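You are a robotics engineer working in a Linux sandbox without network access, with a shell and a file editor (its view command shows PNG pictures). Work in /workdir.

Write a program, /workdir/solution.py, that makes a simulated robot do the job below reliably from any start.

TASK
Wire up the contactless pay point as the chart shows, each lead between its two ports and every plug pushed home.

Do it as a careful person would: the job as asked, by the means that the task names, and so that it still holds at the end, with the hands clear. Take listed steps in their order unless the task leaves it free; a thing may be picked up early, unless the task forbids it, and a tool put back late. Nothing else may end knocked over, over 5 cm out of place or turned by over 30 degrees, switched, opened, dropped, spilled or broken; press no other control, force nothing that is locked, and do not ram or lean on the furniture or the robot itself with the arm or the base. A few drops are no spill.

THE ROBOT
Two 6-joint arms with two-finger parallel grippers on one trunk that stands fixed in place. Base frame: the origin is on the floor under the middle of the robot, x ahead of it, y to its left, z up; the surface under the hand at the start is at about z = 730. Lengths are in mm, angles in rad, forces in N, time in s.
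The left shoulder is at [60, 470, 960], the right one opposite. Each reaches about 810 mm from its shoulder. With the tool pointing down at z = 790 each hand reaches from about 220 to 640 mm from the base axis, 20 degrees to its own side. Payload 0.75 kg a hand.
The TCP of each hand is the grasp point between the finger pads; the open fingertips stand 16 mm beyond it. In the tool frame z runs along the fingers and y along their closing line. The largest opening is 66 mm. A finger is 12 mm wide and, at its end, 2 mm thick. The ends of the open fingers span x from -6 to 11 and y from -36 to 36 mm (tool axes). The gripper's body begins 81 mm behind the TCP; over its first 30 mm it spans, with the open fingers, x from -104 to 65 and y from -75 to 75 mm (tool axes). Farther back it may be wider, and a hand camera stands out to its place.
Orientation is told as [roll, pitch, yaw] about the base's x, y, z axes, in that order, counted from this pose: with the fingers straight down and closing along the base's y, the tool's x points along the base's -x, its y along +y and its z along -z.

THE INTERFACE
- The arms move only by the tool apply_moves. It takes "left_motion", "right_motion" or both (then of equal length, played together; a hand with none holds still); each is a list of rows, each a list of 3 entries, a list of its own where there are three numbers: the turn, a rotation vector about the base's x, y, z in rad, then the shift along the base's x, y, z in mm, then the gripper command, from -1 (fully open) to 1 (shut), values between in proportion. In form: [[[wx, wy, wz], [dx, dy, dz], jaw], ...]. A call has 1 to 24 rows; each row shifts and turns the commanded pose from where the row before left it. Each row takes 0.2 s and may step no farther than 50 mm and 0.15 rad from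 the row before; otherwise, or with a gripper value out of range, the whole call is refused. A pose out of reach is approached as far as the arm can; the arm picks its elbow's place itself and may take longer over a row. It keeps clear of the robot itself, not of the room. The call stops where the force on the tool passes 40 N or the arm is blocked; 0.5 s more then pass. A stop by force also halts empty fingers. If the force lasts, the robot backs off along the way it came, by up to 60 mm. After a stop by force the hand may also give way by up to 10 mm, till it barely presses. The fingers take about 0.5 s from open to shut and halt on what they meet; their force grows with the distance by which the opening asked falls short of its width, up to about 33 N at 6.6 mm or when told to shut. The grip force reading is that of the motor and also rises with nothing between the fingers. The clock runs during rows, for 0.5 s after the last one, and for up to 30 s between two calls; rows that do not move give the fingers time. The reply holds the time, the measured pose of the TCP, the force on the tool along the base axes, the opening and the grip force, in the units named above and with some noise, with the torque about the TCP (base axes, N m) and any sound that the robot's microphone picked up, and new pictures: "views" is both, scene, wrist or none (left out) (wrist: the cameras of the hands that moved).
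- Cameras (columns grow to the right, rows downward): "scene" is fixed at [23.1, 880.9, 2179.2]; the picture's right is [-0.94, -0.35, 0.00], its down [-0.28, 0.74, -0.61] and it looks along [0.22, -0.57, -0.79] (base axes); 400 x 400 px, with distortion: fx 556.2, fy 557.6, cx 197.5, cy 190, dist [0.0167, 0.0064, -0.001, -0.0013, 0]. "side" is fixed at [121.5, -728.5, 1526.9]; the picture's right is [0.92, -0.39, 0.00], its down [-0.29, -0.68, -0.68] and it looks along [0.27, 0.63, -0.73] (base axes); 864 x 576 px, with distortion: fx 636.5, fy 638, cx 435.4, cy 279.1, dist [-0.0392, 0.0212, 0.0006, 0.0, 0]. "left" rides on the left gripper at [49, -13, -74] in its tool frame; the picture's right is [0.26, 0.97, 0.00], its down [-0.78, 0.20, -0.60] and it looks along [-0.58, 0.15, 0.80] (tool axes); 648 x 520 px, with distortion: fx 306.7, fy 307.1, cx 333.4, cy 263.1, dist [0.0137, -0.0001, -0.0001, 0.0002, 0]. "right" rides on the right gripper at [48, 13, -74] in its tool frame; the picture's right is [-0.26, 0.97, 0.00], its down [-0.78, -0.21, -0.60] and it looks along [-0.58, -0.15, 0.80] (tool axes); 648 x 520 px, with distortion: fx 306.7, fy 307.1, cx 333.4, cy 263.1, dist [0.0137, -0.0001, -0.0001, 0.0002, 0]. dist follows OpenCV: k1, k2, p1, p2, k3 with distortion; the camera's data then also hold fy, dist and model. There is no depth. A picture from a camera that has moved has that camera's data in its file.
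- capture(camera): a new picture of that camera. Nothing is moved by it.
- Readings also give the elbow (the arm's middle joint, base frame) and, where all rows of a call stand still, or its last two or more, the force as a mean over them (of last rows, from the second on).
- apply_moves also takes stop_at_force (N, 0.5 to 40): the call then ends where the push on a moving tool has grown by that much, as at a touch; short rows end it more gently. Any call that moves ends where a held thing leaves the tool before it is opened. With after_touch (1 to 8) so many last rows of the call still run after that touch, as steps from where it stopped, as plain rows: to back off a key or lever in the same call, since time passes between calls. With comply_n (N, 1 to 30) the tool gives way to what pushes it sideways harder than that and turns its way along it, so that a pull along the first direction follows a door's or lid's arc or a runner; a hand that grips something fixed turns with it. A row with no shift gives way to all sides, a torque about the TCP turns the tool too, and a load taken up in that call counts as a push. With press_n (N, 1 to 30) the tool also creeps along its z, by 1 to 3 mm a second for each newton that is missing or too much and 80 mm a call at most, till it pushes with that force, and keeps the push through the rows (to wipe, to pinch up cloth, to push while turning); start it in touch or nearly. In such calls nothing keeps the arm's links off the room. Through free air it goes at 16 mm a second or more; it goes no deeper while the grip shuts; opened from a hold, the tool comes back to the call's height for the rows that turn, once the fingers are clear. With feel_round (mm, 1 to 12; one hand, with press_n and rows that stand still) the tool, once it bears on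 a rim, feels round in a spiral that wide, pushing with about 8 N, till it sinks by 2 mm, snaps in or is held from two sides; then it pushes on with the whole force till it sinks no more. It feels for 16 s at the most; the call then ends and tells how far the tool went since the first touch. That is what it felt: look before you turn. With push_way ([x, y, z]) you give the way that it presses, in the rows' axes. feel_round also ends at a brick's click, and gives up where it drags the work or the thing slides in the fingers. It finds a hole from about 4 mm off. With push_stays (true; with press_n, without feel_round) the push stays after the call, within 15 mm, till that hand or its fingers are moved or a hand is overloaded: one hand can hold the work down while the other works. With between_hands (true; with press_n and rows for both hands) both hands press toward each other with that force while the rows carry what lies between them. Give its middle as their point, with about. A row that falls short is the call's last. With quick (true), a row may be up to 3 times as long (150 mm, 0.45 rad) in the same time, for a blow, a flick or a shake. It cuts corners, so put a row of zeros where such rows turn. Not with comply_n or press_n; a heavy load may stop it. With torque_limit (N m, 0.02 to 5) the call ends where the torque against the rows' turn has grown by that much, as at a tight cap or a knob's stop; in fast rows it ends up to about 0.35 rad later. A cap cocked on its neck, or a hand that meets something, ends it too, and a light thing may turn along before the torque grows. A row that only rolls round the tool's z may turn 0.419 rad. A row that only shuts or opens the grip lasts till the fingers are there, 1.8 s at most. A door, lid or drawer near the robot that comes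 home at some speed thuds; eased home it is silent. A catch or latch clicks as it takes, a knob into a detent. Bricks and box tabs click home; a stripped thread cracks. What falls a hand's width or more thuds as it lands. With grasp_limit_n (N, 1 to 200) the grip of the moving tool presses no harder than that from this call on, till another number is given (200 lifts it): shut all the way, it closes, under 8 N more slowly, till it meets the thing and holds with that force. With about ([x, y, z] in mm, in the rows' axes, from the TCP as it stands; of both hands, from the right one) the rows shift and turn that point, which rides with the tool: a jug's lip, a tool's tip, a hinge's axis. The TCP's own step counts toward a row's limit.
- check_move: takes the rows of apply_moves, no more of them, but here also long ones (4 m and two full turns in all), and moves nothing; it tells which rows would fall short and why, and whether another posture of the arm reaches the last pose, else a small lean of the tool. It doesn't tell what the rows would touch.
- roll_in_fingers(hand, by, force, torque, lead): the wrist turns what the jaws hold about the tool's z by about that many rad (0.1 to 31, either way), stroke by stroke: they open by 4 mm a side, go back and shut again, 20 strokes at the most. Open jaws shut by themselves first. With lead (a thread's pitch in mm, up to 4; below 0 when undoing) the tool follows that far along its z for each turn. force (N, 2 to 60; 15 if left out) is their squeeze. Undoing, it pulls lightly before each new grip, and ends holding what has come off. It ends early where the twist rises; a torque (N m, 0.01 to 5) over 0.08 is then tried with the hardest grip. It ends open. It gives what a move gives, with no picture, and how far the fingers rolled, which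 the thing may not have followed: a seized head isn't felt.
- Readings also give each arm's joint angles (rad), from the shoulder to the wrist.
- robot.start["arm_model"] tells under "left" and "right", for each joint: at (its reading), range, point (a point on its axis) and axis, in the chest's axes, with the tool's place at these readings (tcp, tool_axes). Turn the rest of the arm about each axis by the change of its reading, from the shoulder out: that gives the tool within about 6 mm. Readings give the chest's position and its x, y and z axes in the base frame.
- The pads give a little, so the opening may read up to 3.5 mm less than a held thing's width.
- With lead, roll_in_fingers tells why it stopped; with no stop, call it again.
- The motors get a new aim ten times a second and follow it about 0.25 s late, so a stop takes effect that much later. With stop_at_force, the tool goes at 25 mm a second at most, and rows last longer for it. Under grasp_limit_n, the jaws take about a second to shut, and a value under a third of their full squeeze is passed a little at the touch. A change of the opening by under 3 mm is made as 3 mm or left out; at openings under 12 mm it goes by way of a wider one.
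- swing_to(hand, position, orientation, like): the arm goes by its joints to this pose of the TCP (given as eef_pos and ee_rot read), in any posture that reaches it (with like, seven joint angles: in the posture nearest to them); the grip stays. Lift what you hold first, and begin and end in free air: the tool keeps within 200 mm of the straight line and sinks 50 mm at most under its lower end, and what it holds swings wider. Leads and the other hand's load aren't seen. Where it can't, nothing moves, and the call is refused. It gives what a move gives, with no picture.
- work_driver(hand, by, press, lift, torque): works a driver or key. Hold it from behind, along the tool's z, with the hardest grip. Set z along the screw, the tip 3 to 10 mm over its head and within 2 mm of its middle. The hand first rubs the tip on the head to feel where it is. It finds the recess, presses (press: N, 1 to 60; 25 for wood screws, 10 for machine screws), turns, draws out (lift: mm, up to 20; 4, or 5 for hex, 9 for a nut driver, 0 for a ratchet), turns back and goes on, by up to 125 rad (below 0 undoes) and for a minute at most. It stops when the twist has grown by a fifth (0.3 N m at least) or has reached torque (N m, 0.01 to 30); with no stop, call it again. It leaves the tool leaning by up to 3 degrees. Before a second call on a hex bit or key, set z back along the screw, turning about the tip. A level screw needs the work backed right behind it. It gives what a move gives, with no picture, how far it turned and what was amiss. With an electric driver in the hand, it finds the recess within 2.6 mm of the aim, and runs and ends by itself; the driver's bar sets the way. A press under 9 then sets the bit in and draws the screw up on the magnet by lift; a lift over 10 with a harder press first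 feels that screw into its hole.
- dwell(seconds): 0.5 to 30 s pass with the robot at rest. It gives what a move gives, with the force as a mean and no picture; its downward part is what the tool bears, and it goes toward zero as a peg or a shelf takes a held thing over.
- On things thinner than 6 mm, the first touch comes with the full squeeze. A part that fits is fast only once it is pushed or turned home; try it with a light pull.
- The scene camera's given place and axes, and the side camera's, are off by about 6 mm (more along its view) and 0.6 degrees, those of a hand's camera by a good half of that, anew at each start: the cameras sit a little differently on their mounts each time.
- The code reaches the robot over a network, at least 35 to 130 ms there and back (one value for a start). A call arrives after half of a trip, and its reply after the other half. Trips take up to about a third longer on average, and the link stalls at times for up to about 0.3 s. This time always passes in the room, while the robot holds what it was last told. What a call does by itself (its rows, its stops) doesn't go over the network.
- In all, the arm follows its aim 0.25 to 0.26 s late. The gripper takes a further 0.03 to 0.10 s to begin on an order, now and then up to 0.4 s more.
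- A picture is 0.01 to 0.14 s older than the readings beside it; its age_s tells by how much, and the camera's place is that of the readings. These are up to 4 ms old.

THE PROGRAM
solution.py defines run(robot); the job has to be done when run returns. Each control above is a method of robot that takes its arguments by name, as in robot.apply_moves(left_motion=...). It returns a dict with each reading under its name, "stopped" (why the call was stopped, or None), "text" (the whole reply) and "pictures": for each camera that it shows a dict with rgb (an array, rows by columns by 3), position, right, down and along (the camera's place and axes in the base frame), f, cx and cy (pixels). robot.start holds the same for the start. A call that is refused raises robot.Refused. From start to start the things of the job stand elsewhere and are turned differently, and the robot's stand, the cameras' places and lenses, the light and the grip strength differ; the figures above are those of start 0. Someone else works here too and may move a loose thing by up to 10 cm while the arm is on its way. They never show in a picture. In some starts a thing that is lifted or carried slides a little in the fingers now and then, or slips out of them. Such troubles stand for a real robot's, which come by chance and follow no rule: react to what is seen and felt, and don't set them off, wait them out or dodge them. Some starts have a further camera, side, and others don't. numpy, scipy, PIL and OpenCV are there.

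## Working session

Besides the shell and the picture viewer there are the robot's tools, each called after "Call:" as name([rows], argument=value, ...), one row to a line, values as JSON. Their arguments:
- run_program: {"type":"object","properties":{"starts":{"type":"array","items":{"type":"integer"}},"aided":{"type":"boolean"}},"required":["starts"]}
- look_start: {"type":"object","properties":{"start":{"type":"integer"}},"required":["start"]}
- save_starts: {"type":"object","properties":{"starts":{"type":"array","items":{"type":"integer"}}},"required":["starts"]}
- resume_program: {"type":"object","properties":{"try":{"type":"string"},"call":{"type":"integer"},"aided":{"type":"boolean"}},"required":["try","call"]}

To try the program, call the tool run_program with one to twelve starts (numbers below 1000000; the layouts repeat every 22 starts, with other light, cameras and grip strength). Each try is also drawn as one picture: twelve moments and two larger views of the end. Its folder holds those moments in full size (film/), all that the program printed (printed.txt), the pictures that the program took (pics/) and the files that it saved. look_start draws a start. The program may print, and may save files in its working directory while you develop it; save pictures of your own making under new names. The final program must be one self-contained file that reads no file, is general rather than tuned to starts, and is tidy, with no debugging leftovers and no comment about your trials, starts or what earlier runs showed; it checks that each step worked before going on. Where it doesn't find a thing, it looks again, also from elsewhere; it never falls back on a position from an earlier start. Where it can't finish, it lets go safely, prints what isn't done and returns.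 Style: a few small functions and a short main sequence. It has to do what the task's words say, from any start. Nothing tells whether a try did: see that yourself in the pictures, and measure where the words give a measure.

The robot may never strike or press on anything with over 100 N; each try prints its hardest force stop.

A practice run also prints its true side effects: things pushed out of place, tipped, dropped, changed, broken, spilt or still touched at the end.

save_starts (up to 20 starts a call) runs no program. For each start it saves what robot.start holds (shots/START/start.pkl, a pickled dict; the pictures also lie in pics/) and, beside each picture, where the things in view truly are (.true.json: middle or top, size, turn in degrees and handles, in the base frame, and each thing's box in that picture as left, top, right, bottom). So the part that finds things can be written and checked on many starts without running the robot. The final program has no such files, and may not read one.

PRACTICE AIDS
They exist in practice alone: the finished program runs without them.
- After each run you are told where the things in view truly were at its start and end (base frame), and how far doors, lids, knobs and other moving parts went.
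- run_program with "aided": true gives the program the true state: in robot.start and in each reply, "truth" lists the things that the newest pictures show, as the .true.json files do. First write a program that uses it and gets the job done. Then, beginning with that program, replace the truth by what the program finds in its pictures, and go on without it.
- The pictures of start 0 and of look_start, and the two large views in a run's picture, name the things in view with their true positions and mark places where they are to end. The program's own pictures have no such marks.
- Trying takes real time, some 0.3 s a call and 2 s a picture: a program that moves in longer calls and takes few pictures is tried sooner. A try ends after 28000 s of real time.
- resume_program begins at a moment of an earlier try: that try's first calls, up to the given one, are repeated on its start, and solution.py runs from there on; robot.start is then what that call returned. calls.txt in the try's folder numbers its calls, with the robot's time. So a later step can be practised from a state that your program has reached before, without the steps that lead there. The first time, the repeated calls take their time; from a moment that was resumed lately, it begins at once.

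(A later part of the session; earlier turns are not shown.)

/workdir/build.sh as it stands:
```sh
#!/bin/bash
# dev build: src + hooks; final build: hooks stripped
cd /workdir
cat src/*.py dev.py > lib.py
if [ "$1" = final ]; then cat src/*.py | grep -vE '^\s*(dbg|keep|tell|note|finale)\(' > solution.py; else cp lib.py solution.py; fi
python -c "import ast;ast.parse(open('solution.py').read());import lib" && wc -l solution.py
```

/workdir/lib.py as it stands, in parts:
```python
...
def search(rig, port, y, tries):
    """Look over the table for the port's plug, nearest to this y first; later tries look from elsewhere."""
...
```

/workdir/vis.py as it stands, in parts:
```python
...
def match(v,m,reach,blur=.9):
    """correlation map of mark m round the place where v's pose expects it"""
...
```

View /workdir/runs/027_start126/film.png

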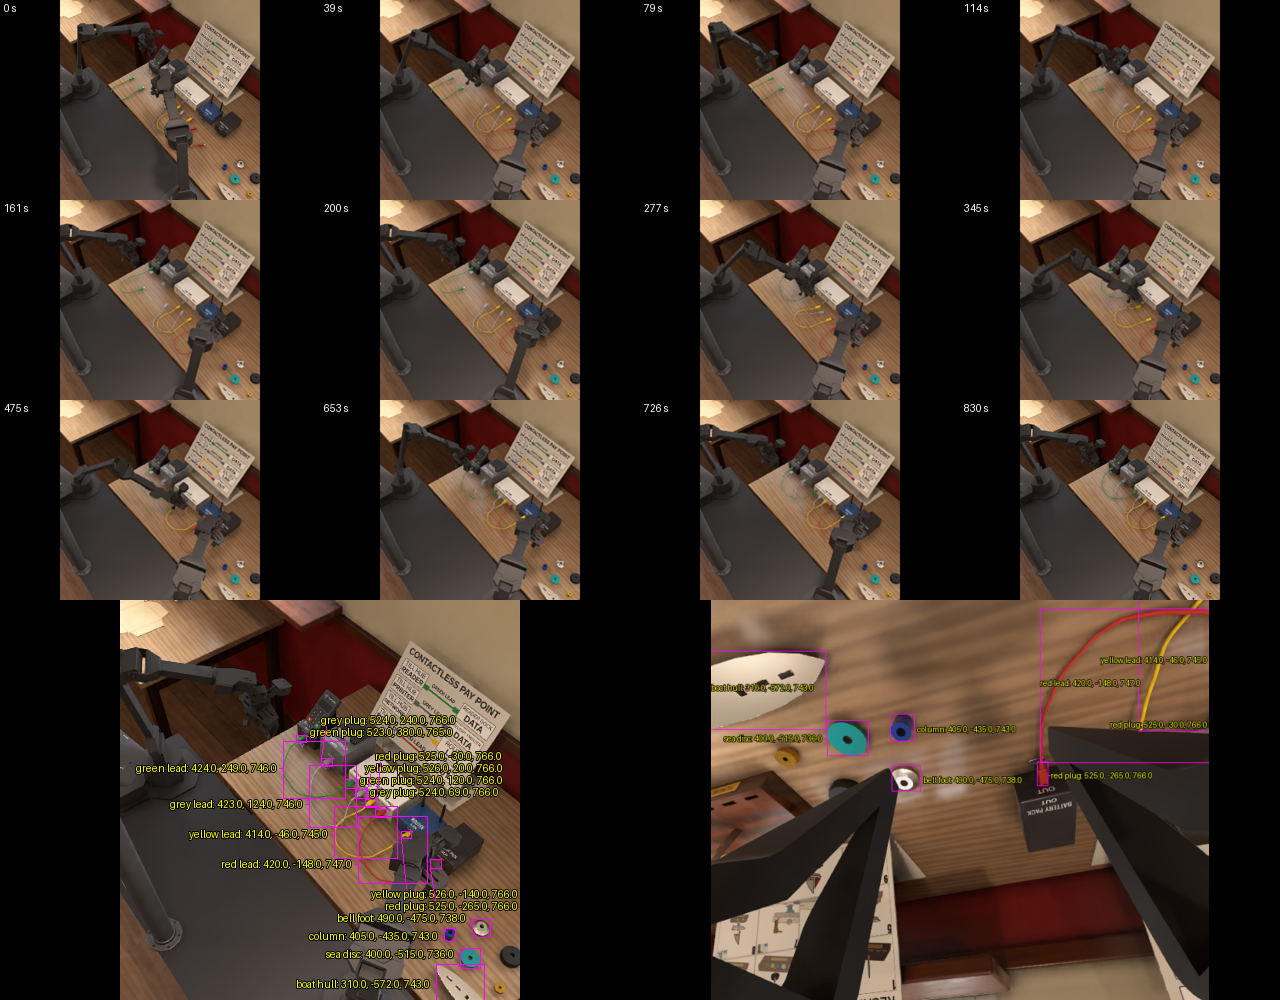

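View /workdir/runs/027_start124/film.png

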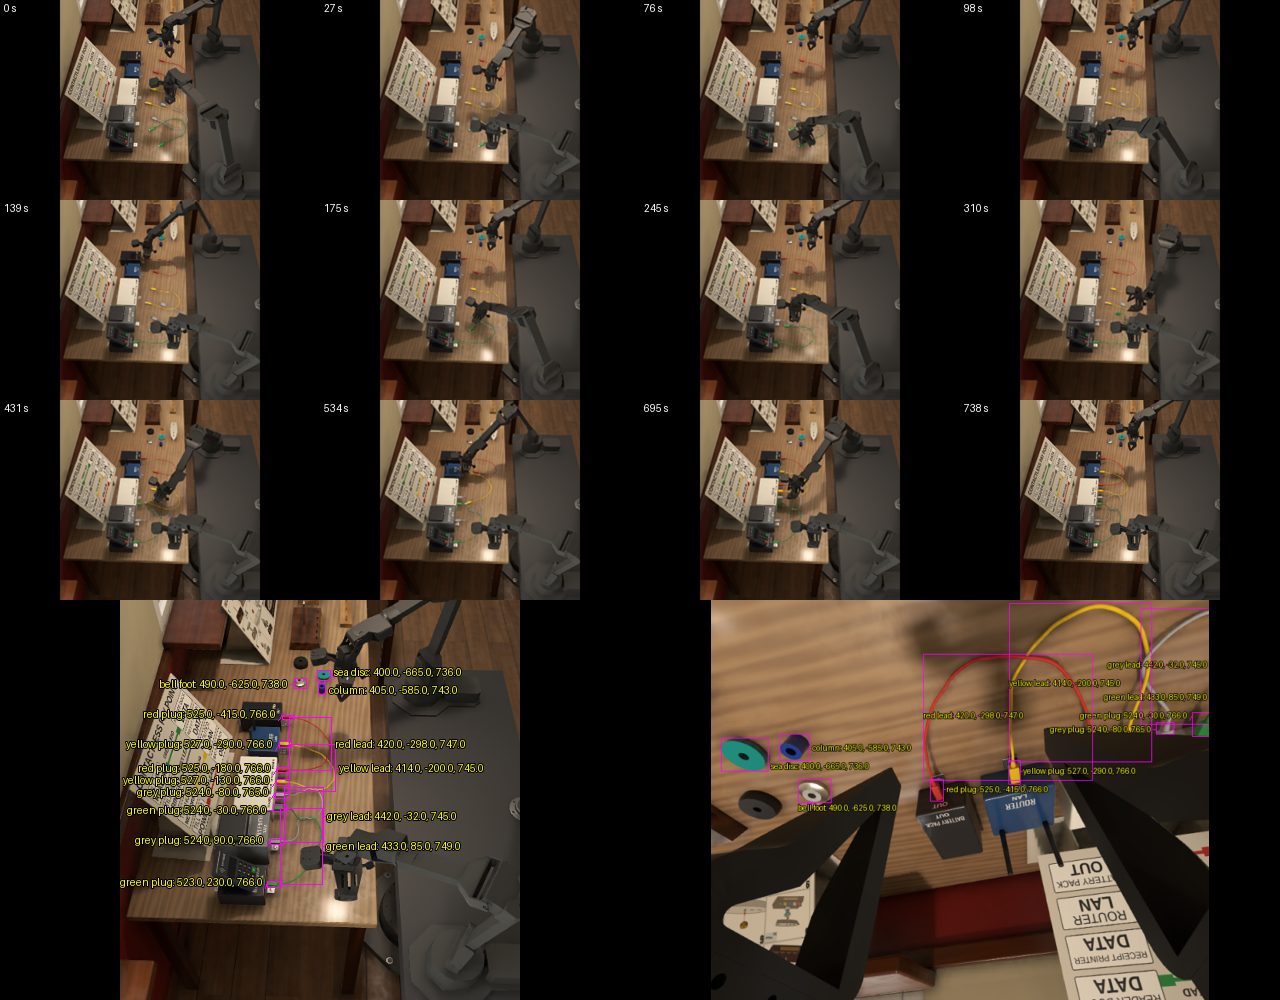

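```bash
cd /workdir; cat dev.py | head -70; grep -n "dbg\|note(\|tell(\|finale(" src/h_insert.py | cut -c1-220; grep -c . runs/025_start80/dev.txt; grep -i "snap\|push" runs/025_start80/dev.txt | cut -c1-200 | head -40
```

```text
import pickle as _pk, time as _time, traceback as _tb, os as _os
DEG=np.array([57.3,57.3,57.3,1,1,1])
_LOG=open('dev.txt','w',buffering=1) if __name__!='lib' else None
def _f(x):
    if isinstance(x,np.ndarray): return '['+' '.join(f'{v:.1f}' for v in x.ravel())+']'
    if isinstance(x,(float,np.floating)): return f'{x:.2f}'
    return x
def dbg(*a):
    if _LOG: print(*map(_f,a),file=_LOG)
_n=[0]
def keep(view,tag,plug,place,q):
    if not _LOG: return
    _n[0]+=1
    if tag in('hover','seated'): dbg(f'  v{_n[0]:03d}',tag)
    _pk.dump((dict(view.__dict__,gray=None,tints=None),dict(place=place,kind=plug.port.kind,colour=plug.port.colour,q=q)),open(f'v{_n[0]:03d}_{tag}.pkl','wb'))
def tell(rig,plug,tag,snap=False):
    arm=plug.arm
    if snap:
        v=rig.picture(arm);keep(v,tag,plug,v.pose@arm.to_hand@plug.held,0)
    T=inv(rig.to_row())@rig.where(arm)@plug.held;c=apply(T,[(plug.tip-10)/2,0,0])
    ts=[t for t in rig.reply.get('truth',[]) if t['name']==plug.port.colour+' plug']
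    if ts:
        t=min(ts,key=lambda t:norm(t['centre']-c))
        dbg(f'  v{_n[0]:03d}',tag,'truth-est',t['centre']-c,'tilt',t['tilt'],'est pitch',float(-np.degrees(np.arcsin((inv(plug.grip())@inv(plug.held)@inv(plug.grip())@plug.grip())[2,0]*0+T[2,0]))),'op',arm.opening)
    else: dbg(f'  v{_n[0]:03d}',tag)
def brief(p): return (round(p.place[0,3]),round(p.place[1,3]),round(np.degrees(np.arctan2(p.place[1,0],p.place[0,0]))))
class _Count:
    def __init__(s,r): s.r,s.n,s.start,s.Refused=r,0,r.start,r.Refused
    def __getattr__(s,k):
        def f(**kw):
            s.n+=1;return getattr(s.r,k)(**kw)
        return f
def _slim(v,img):
    w=View.__new__(View);w.__dict__.update(v.__dict__,gray=None,rgb=v.rgb if img else None);return w
def note(rig,plug,tag):
    if plug is None:
        if tag is None: rig.robot=_Count(rig.robot);return
        arms=[dict(a.__dict__,views=[_slim(v,0).__dict__ for v in a.views]) for a in rig.arms]
        ov=rig.overviews
        i=PORTS.index(tag[0]);dbg('##### port',i,'call',rig.robot.n)
        _pk.dump(dict(arms=arms,row=rig.row,ov=[_slim(v,1).__dict__ for v in ov],n=rig.robot.n),open(f'state{i}_{rig.robot.n}.pkl','wb'));return
    arm=plug.arm;T=rig.where(arm)
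    dbg('   ',tag,apply(T,plug.nose())-[0,plug.port.y,PORT_Z],between(np.eye(4),T@plug.held)[:3]*57.3,arm.force,round(norm(between(arm.chain(arm.q)[0],arm.chain(arm.aim)[0])[3:])),[l for l in rig.reply['text'].split('\n') if l.startswith('heard')] or '',(rig.reply['stopped'] or '')[:70])
def finale(rig):
    dbg('END',rig.reply['clock'],_time.process_time(),__import__('resource').getrusage(0).ru_maxrss//1024)
def _view(d):
    v=View.__new__(View);v.__dict__.update(d)
    if v.rgb is not None: v.gray=cv2.cvtColor(v.rgb,cv2.COLOR_RGB2GRAY)
    return v
def restore(robot,f):
    s=_pk.load(open(f,'rb'));rig=Rig.__new__(Rig);rig.robot=_Count(robot);rig.robot.n=s['n'];rig.reply=robot.start;rig.snaps=0;rig.row=s['row'];rig.arms=[]
    rig.overviews=[_view(d) for d in s['ov']]
    for d in s['arms']:
        a=Arm.__new__(Arm);a.__dict__.update(d,views=[_view(v) for v in d['views']]);rig.arms.append(a)
    return rig
15:        note(rig, plug, f'F{force}')
23:        note(rig, plug, depth)
37:    note(rig, plug, 'relax')
59:        dbg('OUTCOME', port.colour, port.device, offset, 'home' if home else 'jammed' if depth > 3 else 'missed', depth)
60:        tell(rig, plug, 'stuck', True) if not home else 0
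81:        dbg('seated', port.colour, port.device, straight[1], askew[1], quality, between(before_port(port, 0), place) * DEG)
136:        dbg('=====', plug.port.colour, plug.port.device, brief(plug), choice and (choice[0][0].side, choice[0][1]), '' if direct else 'relay')
147:            dbg('!unseen')
172:    dbg('===== reseat')
176:        dbg('OUTCOME', plug.port.colour, plug.port.device, 'home' if home else 'nosnap', depth)
185:    note(rig, None, (port, plug))
192:            dbg('!sweep')
221:        dbg('===== check')
239:    note(rig, None, None)
241:        dbg('row', rig.row)
251:    finale(rig)
431
    F20 [6.1 -0.3 -0.5] [-0.6 -0.2 0.8] [-25.4 3.2 -0.3] 39 ['heard: snap'] 
    F24 [10.0 -0.8 -0.3] [-0.5 -0.6 0.7] [-29.4 -0.5 -0.5] 32 ['heard: snap'] 
    F12 [7.7 -1.1 0.7] [-0.5 -0.3 0.3] [-17.7 7.0 1.2] 40 ['heard: snap'] 
    F20 [8.8 -0.6 0.0] [-0.8 -0.4 0.8] [-21.3 -8.2 1.8] 71 ['heard: snap'] 
    F16 [8.0 -0.4 0.3] [-0.8 -0.3 0.8] [-19.8 -6.7 1.4] 55 ['heard: snap'] 
    F24 [13.2 -1.0 0.1] [-0.7 -0.5 1.2] [-25.0 -2.0 -1.6] 40 ['heard: snap'] 
    F28 [13.4 -0.5 -0.5] [-0.4 -0.1 1.2] [-29.6 -6.2 1.1] 70 ['heard: snap'] 
    F20 [10.3 -0.9 -0.4] [-0.2 -0.4 0.8] [-20.9 -1.3 0.1] 52 ['heard: snap'] 
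OUTCOME grey receipt printer nosnap 9.18
OUTCOME grey till hub nosnap 8.31
```

```bash
cd /workdir; cat summ2.py
```

```text
import sys,subprocess,re
for l in subprocess.run(['python','summ.py',sys.argv[1]],capture_output=True,text=True).stdout.split('\n'):
    t=re.sub(r'!covered 0.0[0-5]|!slid \S+ \S+','',l)
    if l.startswith('##'): print(l[:200])
    elif l.startswith('check'):
        if l.count('S')!=8 or 'reseat' in l or min(map(float,re.findall(r'S(\d\.\d+)',l)))<.6: print('  ',l[:700])
    elif '!' in t or 'LOST' in t or 'jamm' in t or t.count('>')!=1 and t.count('>miss')!=1 or t.count('|')>1+('relay' in t): print('  ',l[:900])
```

```bash
cd /workdir; python - <<'EOF'
import glob,re,collections
for d in sorted(glob.glob('runs/02[015]_start*/dev.txt')):
    L=open(d).read().split('\n')
    last={}; sn=0; res=[]
    for l in L:
        if 'heard: snap' in l: sn+=1
        m=re.match(r'OUTCOME (\w+) (\w+ \w+|router) (.*)',l)
        if m:
            k=m[1]+' '+m[2]
            st=re.search(r'(home|jammed|missed|nosnap) (\S+)',m[3])
            last.setdefault(k,[]).append(st[1][0]+st[2])
    bad={k:v for k,v in last.items() if not any(x[0]=='h' for x in v) or any(x[0]=='n' for x in v)}
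    print(d.split('/')[1],'snaps',sn,bad)
EOF
```

```text
020_start52 snaps 8 {}
020_start53 snaps 8 {}
020_start55 snaps 8 {}
020_start57 snaps 9 {}
020_start58 snaps 3 {}
020_start59 snaps 9 {}
020_start60 snaps 8 {}
020_start61 snaps 8 {}
020_start62 snaps 9 {}
020_start63 snaps 8 {}
021_start64 snaps 8 {}
021_start65 snaps 8 {}
021_start66 snaps 8 {}
021_start67 snaps 8 {}
021_start68 snaps 8 {}
021_start69 snaps 8 {}
021_start70 snaps 8 {}
021_start71 snaps 8 {}
021_start73 snaps 8 {}
021_start78 snaps 8 {}
025_start72 snaps 8 {}
025_start74 snaps 8 {}
025_start75 snaps 8 {}
025_start76 snaps 8 {}
025_start77 snaps 8 {'grey receipt printer': ['h8.56', 'n8.82']}
025_start79 snaps 8 {}
025_start80 snaps 8 {'grey receipt printer': ['m0.07', 'h9.26', 'n9.18'], 'grey till hub': ['h8.25', 'n8.31']}
025_start81 snaps 8 {}
025_start82 snaps 8 {}Traceback (most recent call last):
  File "<stdin>", line 11, in <module>
TypeError: 'NoneType' object is not subscriptable
```

```bash
cd /workdir; python - <<'EOF'
import glob,re,collections,numpy as np
G=collections.defaultdict(list)
for d in sorted(glob.glob('runs/02[015]_start*/dev.txt')):
    t=open(d).read()
    if '===== check' not in t: continue
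    t=t.split('===== check')[1]
    for l in t.split('\n'):
        m=re.match(r'seated (\w+) (\w+ \w+|router) \S+ \S+ (\S+) \[(.*)\]',l)
        if m and float(m[3])>.38: G[m[1]+' '+m[2]].append(float(m[4].split()[3]))
for k,v in G.items(): print(k,len(v),np.round(np.percentile(v,[0,5,25,50,75,100]),1))
EOF
```

```text
green reader dock 30 [-2.7 -1.9 -0.6 -0.2 -0.1  0.3]
red battery pack 29 [-2.6 -1.2 -0.8 -0.6 -0.4  0.1]
grey receipt printer 30 [-2.7 -1.2 -0.6 -0.4 -0.   0.2]
green till hub 30 [-1.6 -0.7  0.1  0.3  0.5  1.1]
grey till hub 30 [-3.7 -2.6 -0.7 -0.2  0.3  1.2]
yellow router 29 [-1.3 -0.8 -0.6 -0.5 -0.3  0. ]
yellow till hub 30 [-11.9  -0.2   0.    0.2   0.6   2.4]
red till hub 29 [-0.6 -0.4 -0.1  0.   0.3  0.8]
```

```bash
cd /workdir; cp solution.py bak/final_027.py; ./build.sh
```

```text
1297 solution.py
```

Call:
run_program(starts=[132,136,139,143,144,145,146,147,148,150,152])

```text
start 132: the program ran to its end; ended at 544 s after 426 calls; force stops 0; side effects: none; picture: runs/028_start132/film.png
truly, at the start (base frame, mm): green lead middle [362.0, 215.0, 732.0]; green plug middle [491.0, 208.0, 734.0], turned -120.0 degrees; green plug middle [435.0, 106.0, 735.0], turned -120.0 degrees; grey lead middle [316.0, 12.0, 732.0]; grey plug middle [445.0, 28.0, 735.0], turned -109.0 degrees; grey plug middle [408.0, -81.0, 735.0], turned -109.0 degrees; yellow lead middle [324.0, -211.0, 733.0]; yellow plug middle [428.0, -131.0, 736.0], turned -79.0 degrees; yellow plug middle [451.0, -245.0, 736.0], turned -79.0 degrees; red lead middle [317.0, -386.0, 733.0]; red plug middle [444.0, -354.0, 736.0], turned -102.0 degrees; red plug middle [419.0, -468.0, 736.0], turned -102.0 degrees
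truly, at the end (base frame, mm): green lead middle [423.0, 102.0, 749.0]; green plug middle [523.0, 230.0, 766.0], turned -90.0 degrees; green plug middle [524.0, -30.0, 765.0], turned -91.0 degrees; grey lead middle [413.0, 12.0, 746.0]; grey plug middle [524.0, 90.0, 766.0], turned -90.0 degrees; grey plug middle [524.0, -80.0, 766.0], turned -90.0 degrees; yellow lead middle [411.0, -212.0, 745.0]; yellow plug middle [526.0, -130.0, 766.0], turned -89.0 degrees; yellow plug middle [526.0, -290.0, 766.0], turned -90.0 degrees; red lead middle [419.0, -299.0, 748.0]; red plug middle [525.0, -180.0, 766.0], turned -89.0 degrees; red plug middle [525.0, -415.0, 766.0], turned -90.0 degrees; column middle [405.0, -585.0, 743.0], turned -90.0 degrees; bell foot middle [490.0, -625.0, 738.0], turned -90.0 degrees; sea disc middle [400.0, -665.0, 736.0], turned -90.0 degrees

start 136: the program ran to its end; ended at 588 s after 443 calls; force stops 0; side effects: none; picture: runs/028_start136/film.png
truly, at the start (base frame, mm): green lead middle [266.0, 55.0, 732.0]; green plug middle [351.0, 153.0, 734.0], turned -68.0 degrees; green plug middle [395.0, 46.0, 735.0], turned -68.0 degrees; grey lead middle [306.0, 8.0, 734.0]; grey plug middle [405.0, 93.0, 735.0], turned -76.0 degrees; grey plug middle [433.0, -19.0, 735.0], turned -75.0 degrees; yellow lead middle [299.0, -138.0, 733.0]; yellow plug middle [430.0, -119.0, 736.0], turned -108.0 degrees; yellow plug middle [394.0, -230.0, 736.0], turned -108.0 degrees; red lead middle [277.0, -265.0, 734.0]; red plug middle [370.0, -178.0, 736.0], turned -76.0 degrees; red plug middle [411.0, -301.0, 736.0], turned -83.0 degrees
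truly, at the end (base frame, mm): green lead middle [424.0, 101.0, 747.0]; green plug middle [523.0, 230.0, 766.0], turned -90.0 degrees; green plug middle [524.0, -30.0, 766.0], turned -89.0 degrees; grey lead middle [412.0, 4.0, 747.0]; grey plug middle [524.0, 90.0, 766.0], turned -89.0 degrees; grey plug middle [524.0, -80.0, 766.0], turned -90.0 degrees; yellow lead middle [412.0, -212.0, 746.0]; yellow plug middle [527.0, -130.0, 766.0], turned -90.0 degrees; yellow plug middle [527.0, -290.0, 766.0], turned -90.0 degrees; red lead middle [419.0, -298.0, 748.0]; red plug middle [525.0, -180.0, 766.0], turned -90.0 degrees; red plug middle [525.0, -415.0, 766.0], turned -90.0 degrees; column middle [405.0, -585.0, 743.0], turned -90.0 degrees; bell foot middle [490.0, -625.0, 738.0], turned -90.0 degrees; sea disc middle [400.0, -665.0, 736.0], turned -90.0 degrees

start 139: the program ran to its end; ended at 813 s after 593 calls; force stops 3, the hardest at 40 N; side effects: none; picture: runs/028_start139/film.png
truly, at the start (base frame, mm): green lead middle [299.0, 365.0, 732.0]; green plug middle [416.0, 420.0, 734.0], turned -92.0 degrees; green plug middle [414.0, 304.0, 735.0], turned -92.0 degrees; grey lead middle [295.0, -19.0, 732.0]; grey plug middle [375.0, 87.0, 735.0], turned -62.0 degrees; grey plug middle [424.0, -18.0, 735.0], turned -67.0 degrees; yellow lead middle [294.0, -33.0, 734.0]; yellow plug middle [403.0, 40.0, 736.0], turned -81.0 degrees; yellow plug middle [421.0, -75.0, 736.0], turned -83.0 degrees; red lead middle [304.0, -317.0, 733.0]; red plug middle [371.0, -205.0, 736.0], turned -57.0 degrees; red plug middle [434.0, -303.0, 736.0], turned -57.0 degrees; wiring chart middle [742.0, 40.0, 903.0], turned -92.0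 degrees
truly, at the end (base frame, mm): green lead middle [373.0, 249.0, 750.0]; green plug middle [473.0, 380.0, 766.0], turned -89.0 degrees; green plug middle [474.0, 120.0, 766.0], turned -90.0 degrees; grey lead middle [362.0, 163.0, 745.0]; grey plug middle [474.0, 240.0, 766.0], turned -90.0 degrees; grey plug middle [474.0, 70.0, 766.0], turned -90.0 degrees; yellow lead middle [362.0, -60.0, 747.0]; yellow plug middle [476.0, 20.0, 766.0], turned -90.0 degrees; yellow plug middle [476.0, -140.0, 766.0], turned -90.0 degrees; red lead middle [369.0, -148.0, 750.0]; red plug middle [474.0, -30.0, 767.0], turned -90.0 degrees; red plug middle [475.0, -265.0, 766.0], turned -90.0 degrees; column middle [355.0, -435.0, 743.0], turned -90.0 degrees; bell foot middle [440.0, -475.0, 738.0], turned -90.0 degrees; sea disc middle [350.0, -515.0, 736.0], turned -90.0 degrees; boat hull middle [260.0, -572.0, 743.0], turned -90.0 degrees

start 143: the program ran to its end; ended at 595 s after 439 calls; force stops 0; side effects: none; picture: runs/028_start143/film.png
truly, at the start (base frame, mm): green lead middle [258.0, 166.0, 732.0]; green plug middle [336.0, 269.0, 734.0], turned -64.0 degrees; green plug middle [388.0, 165.0, 735.0], turned -64.0 degrees; grey lead middle [312.0, 28.0, 732.0]; grey plug middle [427.0, 90.0, 735.0], turned -88.0 degrees; grey plug middle [431.0, -26.0, 735.0], turned -88.0 degrees; yellow lead middle [333.0, -116.0, 733.0]; yellow plug middle [454.0, -62.0, 736.0], turned -92.0 degrees; yellow plug middle [450.0, -178.0, 736.0], turned -92.0 degrees; red lead middle [333.0, -343.0, 733.0]; red plug middle [455.0, -299.0, 736.0], turned -96.0 degrees; red plug middle [443.0, -414.0, 736.0], turned -96.0 degrees
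truly, at the end (base frame, mm): green lead middle [423.0, 149.0, 750.0]; green plug middle [523.0, 280.0, 766.0], turned -89.0 degrees; green plug middle [524.0, 20.0, 766.0], turned -91.0 degrees; grey lead middle [412.0, 60.0, 746.0]; grey plug middle [524.0, 140.0, 766.0], turned -90.0 degrees; grey plug middle [524.0, -30.0, 766.0], turned -90.0 degrees; yellow lead middle [411.0, -163.0, 745.0]; yellow plug middle [526.0, -80.0, 765.0], turned -89.0 degrees; yellow plug middle [526.0, -240.0, 766.0], turned -89.0 degrees; red lead middle [419.0, -248.0, 748.0]; red plug middle [525.0, -130.0, 766.0], turned -89.0 degrees; red plug middle [525.0, -365.0, 766.0], turned -91.0 degrees; column middle [405.0, -535.0, 743.0], turned -90.0 degrees; bell foot middle [490.0, -575.0, 738.0], turned -90.0 degrees; sea disc middle [400.0, -615.0, 736.0], turned -90.0 degrees; boat hull middle [310.0, -672.0, 743.0], turned -90.0 degrees

start 144: the program ran to its end; ended at 701 s after 517 calls; force stops 2, the hardest at 40 N; side effects: none; picture: runs/028_start144/film.png
truly, at the start (base frame, mm): green lead middle [363.0, 155.0, 732.0]; green plug middle [492.0, 139.0, 734.0], turned -124.0 degrees; green plug middle [428.0, 42.0, 735.0], turned -124.0 degrees; grey lead middle [348.0, -143.0, 734.0]; grey plug middle [444.0, -57.0, 735.0], turned -75.0 degrees; grey plug middle [477.0, -168.0, 735.0], turned -78.0 degrees; yellow lead middle [354.0, -158.0, 733.0]; yellow plug middle [474.0, -103.0, 736.0], turned -92.0 degrees; yellow plug middle [471.0, -219.0, 736.0], turned -92.0 degrees; red lead middle [349.0, -435.0, 733.0]; red plug middle [459.0, -366.0, 736.0], turned -84.0 degrees; red plug middle [471.0, -481.0, 736.0], turned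 -84.0 degrees
truly, at the end (base frame, mm): green lead middle [424.0, 103.0, 745.0]; green plug middle [523.0, 230.0, 766.0], turned -90.0 degrees; green plug middle [524.0, -30.0, 765.0], turned -90.0 degrees; grey lead middle [412.0, 7.0, 746.0]; grey plug middle [524.0, 90.0, 766.0], turned -90.0 degrees; grey plug middle [524.0, -79.0, 765.0], turned -91.0 degrees; yellow lead middle [412.0, -212.0, 746.0]; yellow plug middle [526.0, -130.0, 766.0], turned -89.0 degrees; yellow plug middle [527.0, -290.0, 766.0], turned -90.0 degrees; red lead middle [419.0, -299.0, 748.0]; red plug middle [525.0, -180.0, 766.0], turned -89.0 degrees; red plug middle [525.0, -415.0, 766.0], turned -90.0 degrees; column middle [405.0, -585.0, 743.0], turned -90.0 degrees; bell foot middle [490.0, -625.0, 738.0], turned -90.0 degrees; sea disc middle [400.0, -665.0, 736.0], turned -90.0 degrees

start 145: the program ran to its end; ended at 524 s after 386 calls; force stops 1, the hardest at 40 N; side effects: none; picture: runs/028_start145/film.png
truly, at the start (base frame, mm): green lead middle [274.0, 339.0, 732.0]; green plug middle [378.0, 416.0, 734.0], turned -80.0 degrees; green plug middle [399.0, 302.0, 735.0], turned -80.0 degrees; grey lead middle [355.0, 134.0, 732.0]; grey plug middle [427.0, 241.0, 735.0], turned -59.0 degrees; grey plug middle [486.0, 144.0, 735.0], turned -64.0 degrees; yellow lead middle [364.0, -14.0, 733.0]; yellow plug middle [470.0, 71.0, 736.0], turned -71.0 degrees; yellow plug middle [487.0, -38.0, 736.0], turned -80.0 degrees; red lead middle [350.0, -183.0, 733.0]; red plug middle [456.0, -108.0, 736.0], turned -81.0 degrees; red plug middle [474.0, -223.0, 736.0], turned -81.0 degrees
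truly, at the end (base frame, mm): green lead middle [424.0, 250.0, 750.0]; green plug middle [523.0, 380.0, 766.0], turned -90.0 degrees; green plug middle [524.0, 120.0, 766.0], turned -90.0 degrees; grey lead middle [413.0, 164.0, 747.0]; grey plug middle [524.0, 240.0, 766.0], turned -90.0 degrees; grey plug middle [524.0, 71.0, 767.0], turned -94.0 degrees; yellow lead middle [411.0, -59.0, 747.0]; yellow plug middle [526.0, 20.0, 766.0], turned -89.0 degrees; yellow plug middle [526.0, -140.0, 766.0], turned -90.0 degrees; red lead middle [420.0, -148.0, 747.0]; red plug middle [525.0, -30.0, 766.0], turned -90.0 degrees; red plug middle [525.0, -265.0, 766.0], turned -90.0 degrees; column middle [405.0, -435.0, 743.0], turned -90.0 degrees; sea disc middle [400.0, -515.0, 736.0], turned -90.0 degrees; bell foot middle [490.0, -475.0, 738.0], turned -90.0 degrees; boat hull middle [310.0, -572.0, 743.0], turned -90.0 degrees

start 146: the program ran to its end; ended at 663 s after 498 calls; force stops 2, the hardest at 40 N; side effects: none; picture: runs/028_start146/film.png
truly, at the start (base frame, mm): green lead middle [309.0, 115.0, 733.0]; green plug middle [378.0, 224.0, 734.0], turned -59.0 degrees; green plug middle [439.0, 126.0, 735.0], turned -60.0 degrees; grey lead middle [295.0, 53.0, 734.0]; grey plug middle [425.0, 55.0, 736.0], turned -114.0 degrees; grey plug middle [376.0, -50.0, 736.0], turned -117.0 degrees; yellow lead middle [340.0, -86.0, 733.0]; yellow plug middle [468.0, -55.0, 736.0], turned -104.0 degrees; yellow plug middle [443.0, -169.0, 736.0], turned -103.0 degrees; red lead middle [304.0, -335.0, 733.0]; red plug middle [433.0, -318.0, 736.0], turned -109.0 degrees; red plug middle [395.0, -428.0, 736.0], turned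 -109.0 degrees; column middle [405.0, -585.0, 743.0], turned -90.0 degrees; bell foot middle [490.0, -625.0, 738.0], turned -90.0 degrees; sea disc middle [400.0, -665.0, 736.0], turned -90.0 degrees
truly, at the end (base frame, mm): green lead middle [433.0, 85.0, 748.0]; green plug middle [523.0, 230.0, 766.0], turned -89.0 degrees; green plug middle [524.0, -30.0, 766.0], turned -90.0 degrees; grey lead middle [444.0, -30.0, 747.0]; grey plug middle [524.0, 90.0, 766.0], turned -90.0 degrees; grey plug middle [524.0, -80.0, 767.0], turned -89.0 degrees; yellow lead middle [414.0, -198.0, 745.0]; yellow plug middle [526.0, -130.0, 766.0], turned -90.0 degrees; yellow plug middle [526.0, -290.0, 766.0], turned -90.0 degrees; red lead middle [419.0, -299.0, 747.0]; red plug middle [524.0, -181.0, 766.0], turned -88.0 degrees; red plug middle [525.0, -415.0, 766.0], turned -90.0 degrees; column middle [405.0, -585.0, 743.0], turned -90.0 degrees; bell foot middle [490.0, -625.0, 738.0], turned -90.0 degrees; sea disc middle [400.0, -665.0, 736.0], turned -90.0 degrees

start 147: the program ran to its end; ended at 569 s after 405 calls; force stops 2, the hardest at 40 N; side effects: none; picture: runs/028_start147/film.png
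truly, at the start (base frame, mm): green lead middle [330.0, 417.0, 732.0]; green plug middle [459.0, 406.0, 734.0], turned -121.0 degrees; green plug middle [399.0, 306.0, 735.0], turned -121.0 degrees; grey lead middle [355.0, 149.0, 732.0]; grey plug middle [440.0, 248.0, 735.0], turned -67.0 degrees; grey plug middle [485.0, 141.0, 735.0], turned -67.0 degrees; yellow lead middle [337.0, 7.0, 733.0]; yellow plug middle [459.0, 59.0, 736.0], turned -93.0 degrees; yellow plug middle [452.0, -57.0, 736.0], turned -93.0 degrees; red lead middle [252.0, -232.0, 732.0]; red plug middle [331.0, -128.0, 736.0], turned -64.0 degrees; red plug middle [383.0, -232.0, 736.0], turned -64.0 degrees; wiring chart middle [801.0, 132.0, 903.0], turned -90.0 degrees
truly, at the end (base frame, mm): green lead middle [423.0, 250.0, 750.0]; green plug middle [523.0, 380.0, 766.0], turned -89.0 degrees; green plug middle [524.0, 121.0, 766.0], turned -90.0 degrees; grey lead middle [412.0, 157.0, 746.0]; grey plug middle [524.0, 240.0, 766.0], turned -90.0 degrees; grey plug middle [524.0, 70.0, 766.0], turned -90.0 degrees; yellow lead middle [412.0, -61.0, 746.0]; yellow plug middle [526.0, 20.0, 766.0], turned -90.0 degrees; yellow plug middle [527.0, -140.0, 766.0], turned -90.0 degrees; red lead middle [419.0, -148.0, 749.0]; red plug middle [525.0, -30.0, 766.0], turned -90.0 degrees; red plug middle [525.0, -265.0, 766.0], turned -90.0 degrees; column middle [405.0, -435.0, 743.0], turned -90.0 degrees; sea disc middle [400.0, -515.0, 736.0], turned -90.0 degrees; bell foot middle [490.0, -475.0, 738.0], turned -90.0 degrees; boat hull middle [310.0, -572.0, 743.0], turned -90.0 degrees

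start 148: the program ran to its end; ended at 693 s after 523 calls; force stops 3, the hardest at 40 N; side effects: none; picture: runs/028_start148/film.png
truly, at the start (base frame, mm): green lead middle [264.0, 363.0, 732.0]; green plug middle [382.0, 417.0, 734.0], turned -92.0 degrees; green plug middle [379.0, 301.0, 735.0], turned -92.0 degrees; grey lead middle [330.0, -3.0, 732.0]; grey plug middle [417.0, 88.0, 735.0], turned -71.0 degrees; grey plug middle [463.0, -17.0, 735.0], turned -74.0 degrees; yellow lead middle [350.0, -21.0, 734.0]; yellow plug middle [472.0, 28.0, 736.0], turned -92.0 degrees; yellow plug middle [465.0, -86.0, 736.0], turned -95.0 degrees; red lead middle [317.0, -150.0, 734.0]; red plug middle [442.0, -147.0, 736.0], turned -116.0 degrees; red plug middle [403.0, -256.0, 736.0], turned -120.0 degrees
truly, at the end (base frame, mm): green lead middle [424.0, 250.0, 747.0]; green plug middle [523.0, 380.0, 766.0], turned -89.0 degrees; green plug middle [524.0, 121.0, 766.0], turned -91.0 degrees; grey lead middle [422.0, 126.0, 746.0]; grey plug middle [524.0, 240.0, 766.0], turned -89.0 degrees; grey plug middle [524.0, 70.0, 766.0], turned -90.0 degrees; yellow lead middle [415.0, -43.0, 746.0]; yellow plug middle [526.0, 20.0, 766.0], turned -90.0 degrees; yellow plug middle [526.0, -140.0, 766.0], turned -90.0 degrees; red lead middle [419.0, -148.0, 747.0]; red plug middle [525.0, -30.0, 765.0], turned -90.0 degrees; red plug middle [525.0, -265.0, 766.0], turned -90.0 degrees; column middle [405.0, -435.0, 743.0], turned -90.0 degrees; sea disc middle [400.0, -515.0, 736.0], turned -90.0 degrees; bell foot middle [490.0, -475.0, 738.0], turned -90.0 degrees; boat hull middle [310.0, -572.0, 743.0], turned -90.0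 degrees

start 150: the program ran to its end; ended at 606 s after 447 calls; force stops 2, the hardest at 40 N; side effects: none; picture: runs/028_start150/film.png
truly, at the start (base frame, mm): green lead middle [289.0, 376.0, 732.0]; green plug middle [419.0, 381.0, 734.0], turned -114.0 degrees; green plug middle [372.0, 275.0, 735.0], turned -114.0 degrees; grey lead middle [282.0, 163.0, 732.0]; grey plug middle [412.0, 171.0, 735.0], turned -113.0 degrees; grey plug middle [367.0, 64.0, 735.0], turned -113.0 degrees; yellow lead middle [282.0, -92.0, 733.0]; yellow plug middle [381.0, -4.0, 736.0], turned -75.0 degrees; yellow plug middle [412.0, -116.0, 736.0], turned -75.0 degrees; red lead middle [287.0, -274.0, 733.0]; red plug middle [379.0, -181.0, 736.0], turned -71.0 degrees; red plug middle [417.0, -291.0, 736.0], turned -71.0 degrees
truly, at the end (base frame, mm): green lead middle [374.0, 200.0, 750.0]; green plug middle [473.0, 330.0, 766.0], turned -90.0 degrees; green plug middle [474.0, 70.0, 766.0], turned -90.0 degrees; grey lead middle [362.0, 107.0, 746.0]; grey plug middle [474.0, 190.0, 766.0], turned -90.0 degrees; grey plug middle [474.0, 20.0, 766.0], turned -90.0 degrees; yellow lead middle [361.0, -112.0, 747.0]; yellow plug middle [476.0, -31.0, 766.0], turned -88.0 degrees; yellow plug middle [476.0, -191.0, 766.0], turned -89.0 degrees; red lead middle [370.0, -199.0, 747.0]; red plug middle [474.0, -80.0, 767.0], turned -89.0 degrees; red plug middle [475.0, -315.0, 766.0], turned -90.0 degrees; column middle [355.0, -485.0, 743.0], turned -90.0 degrees; bell foot middle [440.0, -525.0, 738.0], turned -90.0 degrees; sea disc middle [350.0, -565.0, 736.0], turned -90.0 degrees; boat hull middle [260.0, -622.0, 743.0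], turned -90.0 degrees

start 152: the program ran to its end; ended at 683 s after 500 calls; force stops 2, the hardest at 40 N; side effects: none; picture: runs/028_start152/film.png
truly, at the start (base frame, mm): green lead middle [326.0, 210.0, 732.0]; green plug middle [428.0, 290.0, 734.0], turned -79.0 degrees; green plug middle [452.0, 176.0, 735.0], turned -79.0 degrees; grey lead middle [312.0, 73.0, 732.0]; grey plug middle [443.0, 73.0, 735.0], turned -116.0 degrees; grey plug middle [391.0, -31.0, 735.0], turned -116.0 degrees; yellow lead middle [312.0, -102.0, 733.0]; yellow plug middle [444.0, -104.0, 736.0], turned -117.0 degrees; yellow plug middle [392.0, -207.0, 736.0], turned -117.0 degrees; red lead middle [307.0, -366.0, 733.0]; red plug middle [426.0, -312.0, 736.0], turned -92.0 degrees; red plug middle [421.0, -428.0, 736.0], turned -92.0 degrees; column middle [405.0, -585.0, 743.0], turned -90.0 degrees
truly, at the end (base frame, mm): green lead middle [423.0, 101.0, 750.0]; green plug middle [523.0, 230.0, 766.0], turned -89.0 degrees; green plug middle [524.0, -30.0, 766.0], turned -90.0 degrees; grey lead middle [412.0, 6.0, 746.0]; grey plug middle [524.0, 90.0, 766.0], turned -90.0 degrees; grey plug middle [524.0, -80.0, 766.0], turned -90.0 degrees; yellow lead middle [411.0, -212.0, 746.0]; yellow plug middle [526.0, -130.0, 766.0], turned -89.0 degrees; yellow plug middle [526.0, -290.0, 766.0], turned -90.0 degrees; red lead middle [419.0, -298.0, 748.0]; red plug middle [525.0, -180.0, 766.0], turned -90.0 degrees; red plug middle [525.0, -415.0, 766.0], turned -90.0 degrees; column middle [405.0, -585.0, 743.0], turned -90.0 degrees; bell foot middle [490.0, -625.0, 738.0], turned -90.0 degrees; sea disc middle [400.0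, -665.0, 736.0], turned -90.0 degrees
```

```bash
cd /workdir; cp bak/final_027.py solution.py; python summ2.py 028; cat runs/028_*/printed.txt
```

```text
## 028_start132 0 539.8 -110.6 726.9] END 544.40 67.35 254 
   p2@115 -94,133,-19,l,0.54:015 !near 0.35 [-0.8 0.8 -3.9 -3.2 -7.6 1.1] -97,125,-23,l,0.54:017 |q0.70 up-2.2 >home F23[9.6 -0.7 -1.1] S0.99/0.4
   p3@165 -105,212,-30,l,0.33,relay:024 |q0.89 up0.1 put down [-170.0 80.0 5.0] -170,80,0,r,0.66:028 -160,81,-46,r,0.47:029 !near 0.85 [-0.5 -0.4 -2.1 14.7 5.8 0.5] -146,84,-48,r,0.47:031 |q0.78 up-1.1 >miss F12[1.8 1.2 -1.0] >home F19[9.4 -1.2 -0.7] S0.93/1.9
## 028_start136  542.4 -99.8 730.1] END 587.70 65.46 254 
   p2@117 -135,199,15,l,0.47:015 |q0.95 up0.8 >miss F12[0.5 -1.6 -0.4] >miss F12[0.5 -1.9 -0.1] >home F23[9.4 0.5 0.2] S1.00/0.3
   p4@190 -106,86,14,r,0.54:026 |q0.99 up0.6 !short 17.35 >home F23[9.1 0.1 -0.1] S0.80/-0.5
   p3@229 -144,151,21,r,0.66:033 -133,145,-45,l,0.33,relay:034 |q0.97 up-0.9 put down [-146.0 72.0 5.0] -146,72,0,r,0.66:038 -137,72,-42,r,0.54:039 |q0.93 up-0.6 !short 20.42 >home F20[10.7 -0.4 -0.8] S0.95/1.1
## 028_start139 491.7 47.5 727.9] END 812.60 89.93 262 
   p5@232 -71,-120,7,r,0.33:037 |q0.93 up-0.5 !slid 0.46 0.80 put down [-130.0 -88.0 6.5] -130,-88,0,r,0.33:042 |q0.86 up-0.8 !slid 0.66 0.81 put down [-106.0 -128.0 6.5] -106,-128,0,r,0.33:047 -102,-131,-17,r,0.33:048 |q0.85 up-0.7 >home F27[13.7 0.0 -0.4] S1.00/-0.1
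   p6@330 -88,-5,9,l,0.54:055 -48,31,-3,l,0.54:056 !near 0.92 [-0.6 2.0 10.8 1.4 0.7 0.8] |q0.92 up-5.7 !slid 0.54 0.90 put down [-106.0 -8.0 6.5] -106,-8,0,l,0.54:061 -92,-6,28,l,0.54:062 -89,-10,28,l,0.54:064 |q0.79 up-2.5 >home F23[14.3 0.1 -0.3]STOP S1.00/0.4
   check S1.00/-0.5 S0.93/-0.5 S1.00/-0.7 S1.00/0.4 S0.88/-7.9 reseat |q0.61 up-1.0 >nosn F12[-0.7 -0.4 -2.5] !slid 0.33 0.80 put down [-146.0 72.0 5.0] S1.00/0.2 S1.00/0.6 S0.94/1.4
   check S1.00/-0.4 S0.85/-0.0 S0.96/-0.5 S1.00/0.2 S0.08/-1.6 S0.04/-1.9
## 028_start143 0 542.5 -49.4 732.4] END 595.30 61.64 254 
   p4@197 -109,29,3,r,0.66:030 -106,30,-19,r,0.66:031 |q0.80 up0.7 >miss F12[0.3 2.7 -0.2] >miss F12[0.4 4.5 0.2] >miss F12[0.4 5.0 1.8] >home F19[9.6 0.4 0.4] S0.80/0.9
## 028_start144 0 534.9 -110.2 728.6] END 700.80 80.18 262 
   p0@40 -47,244,-34,l,0.33:001 |q0.99 up-0.7 !slid 0.42 0.85 put down [-106.0 240.0 4.5] -106,240,0,l,0.33:006 |q0.99 up0.3 >miss F12[0.6 -0.7 -0.3] >home F23[6.2 0.2 -0.3] S1.00/-0.3
   check S0.98/-0.3 S0.82/-0.7 S1.00/-0.3 S0.81/-1.8 reseat |q0.76 up-0.3 >nosn F28[10.4 0.8 -1.8]STOP S0.86/-0.9 S0.87/-0.6 S0.91/-0.3 S0.90/0.2
## 028_start145 544.5 44.5 727.3] END 523.90 62.18 251 
   p1@76 -65,-268,9,r,0.33:008 !near 0.60 [13.6 2.4 0.8 3.6 6.7 0.9] -62,-261,9,r,0.33:010 |q1.00 up-1.3 >home F27[11.2 0.1 -1.5] S0.81/-0.2
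## 028_start146 .0 542.5 -105.9 732.6] END 662.50 88.08 262 
   check S1.00/-0.3 S0.89/-0.8 S1.00/-2.0 reseat |q0.99 up0.4 >nosn F32[9.0 -1.2 0.6] S1.00/0.5 S0.87/-1.1 S0.99/-0.5 S0.98/-0.5 S0.96/-0.2
   check S0.96/-0.1 S0.95/-0.3 S0.98/-0.2 S1.00/0.1 S0.89/-1.2 reseat |q0.93 up0.4 >nosn F32[8.0 0.7 2.7]STOP S0.97/-0.2 S1.00/-0.6 S0.98/0.2
## 028_start147 0 545.5 46.6 730.3] END 569.30 62.11 252 
## 028_start148 0 541.7 52.3 733.1] END 693.40 68.55 254 
   p0@40 -157,372,-2,l,0.13:001 |q0.90 up-1.0 >miss F12[0.0 -0.8 -1.2] >miss F12[0.7 -0.6 -1.0] >miss F12[0.5 -0.3 0.1] >home F15[6.9 1.0 -1.5] S0.98/0.0
   p3@200 -161,256,-2,l,0.26:028 |q0.99 up-2.3 >miss F12[1.3 -2.2 -1.4] >miss F12[0.9 -0.7 -0.7] >home F23[9.5 1.0 -0.1] S0.98/1.1
   check S1.00/-0.4 S0.84/-0.4 S1.00/-0.4 S0.85/0.5 S0.89/-1.4 reseat |q0.93 up-0.4 >nosn F28[8.5 -0.6 -0.0]STOP S0.97/-0.4 S1.00/0.3 S0.96/-0.3
## 028_start150  497.5 -6.4 728.8] END 606.20 65.23 258 
   p1@79 -73,-286,19,r,0.26:008 |q0.96 up-1.0 >miss F16[1.8 0.1 0.0] >miss F12[0.7 0.4 -0.9] >home F28[8.9 0.3 0.2] S0.94/-1.1
   check S1.00/-0.2 S0.97/-3.9 reseat |q0.93 up0.6 >nosn F32[9.9 0.5 2.1]STOP S1.00/-0.3 S1.00/0.7 S0.84/0.4 S0.75/-0.8 S0.72/0.2 S1.00/0.6
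## 028_start152  537.9 -97.2 728.4] END 682.70 89.38 263 
   p2@116 -97,178,-26,l,0.47:015 |q0.98 up0.4 !slid 0.56 0.69 put down [-130.0 152.0 5.0] -130,152,0,l,0.47:021 -128,152,-22,l,0.47:022 |q0.96 up0.1 >home F27[9.3 0.3 -0.1]STOP S1.00/0.2
   p4@183 -148,74,-27,r,0.47:029 |q0.93 up-0.5 !short 16.71 >home F24[9.4 0.4 -0.3] S0.76/0.0
   p3@221 -88,281,11,l,0.33,relay:036 |q0.99 up0.1 put down [-130.0 64.0 5.0] -130,64,0,r,0.66:040 -130,67,-44,r,0.54:041 !near 0.98 [0.9 -0.8 -5.5 8.8 2.4 1.2] -122,67,-49,l,0.47,relay:043 |q1.00 up-2.4 put down [-138.0 104.0 5.0] -138,104,0,r,0.66:047 -130,107,-35,l,0.33,relay:048 |q1.00 up-1.4 put down [-130.0 64.0 5.0] -130,64,0,r,0.66:052 -127,68,-41,r,0.54:053 |q0.97 up-1.4 >home F23[11.6 -0.9 -0.6]STOP S1.00/1.5
   
```

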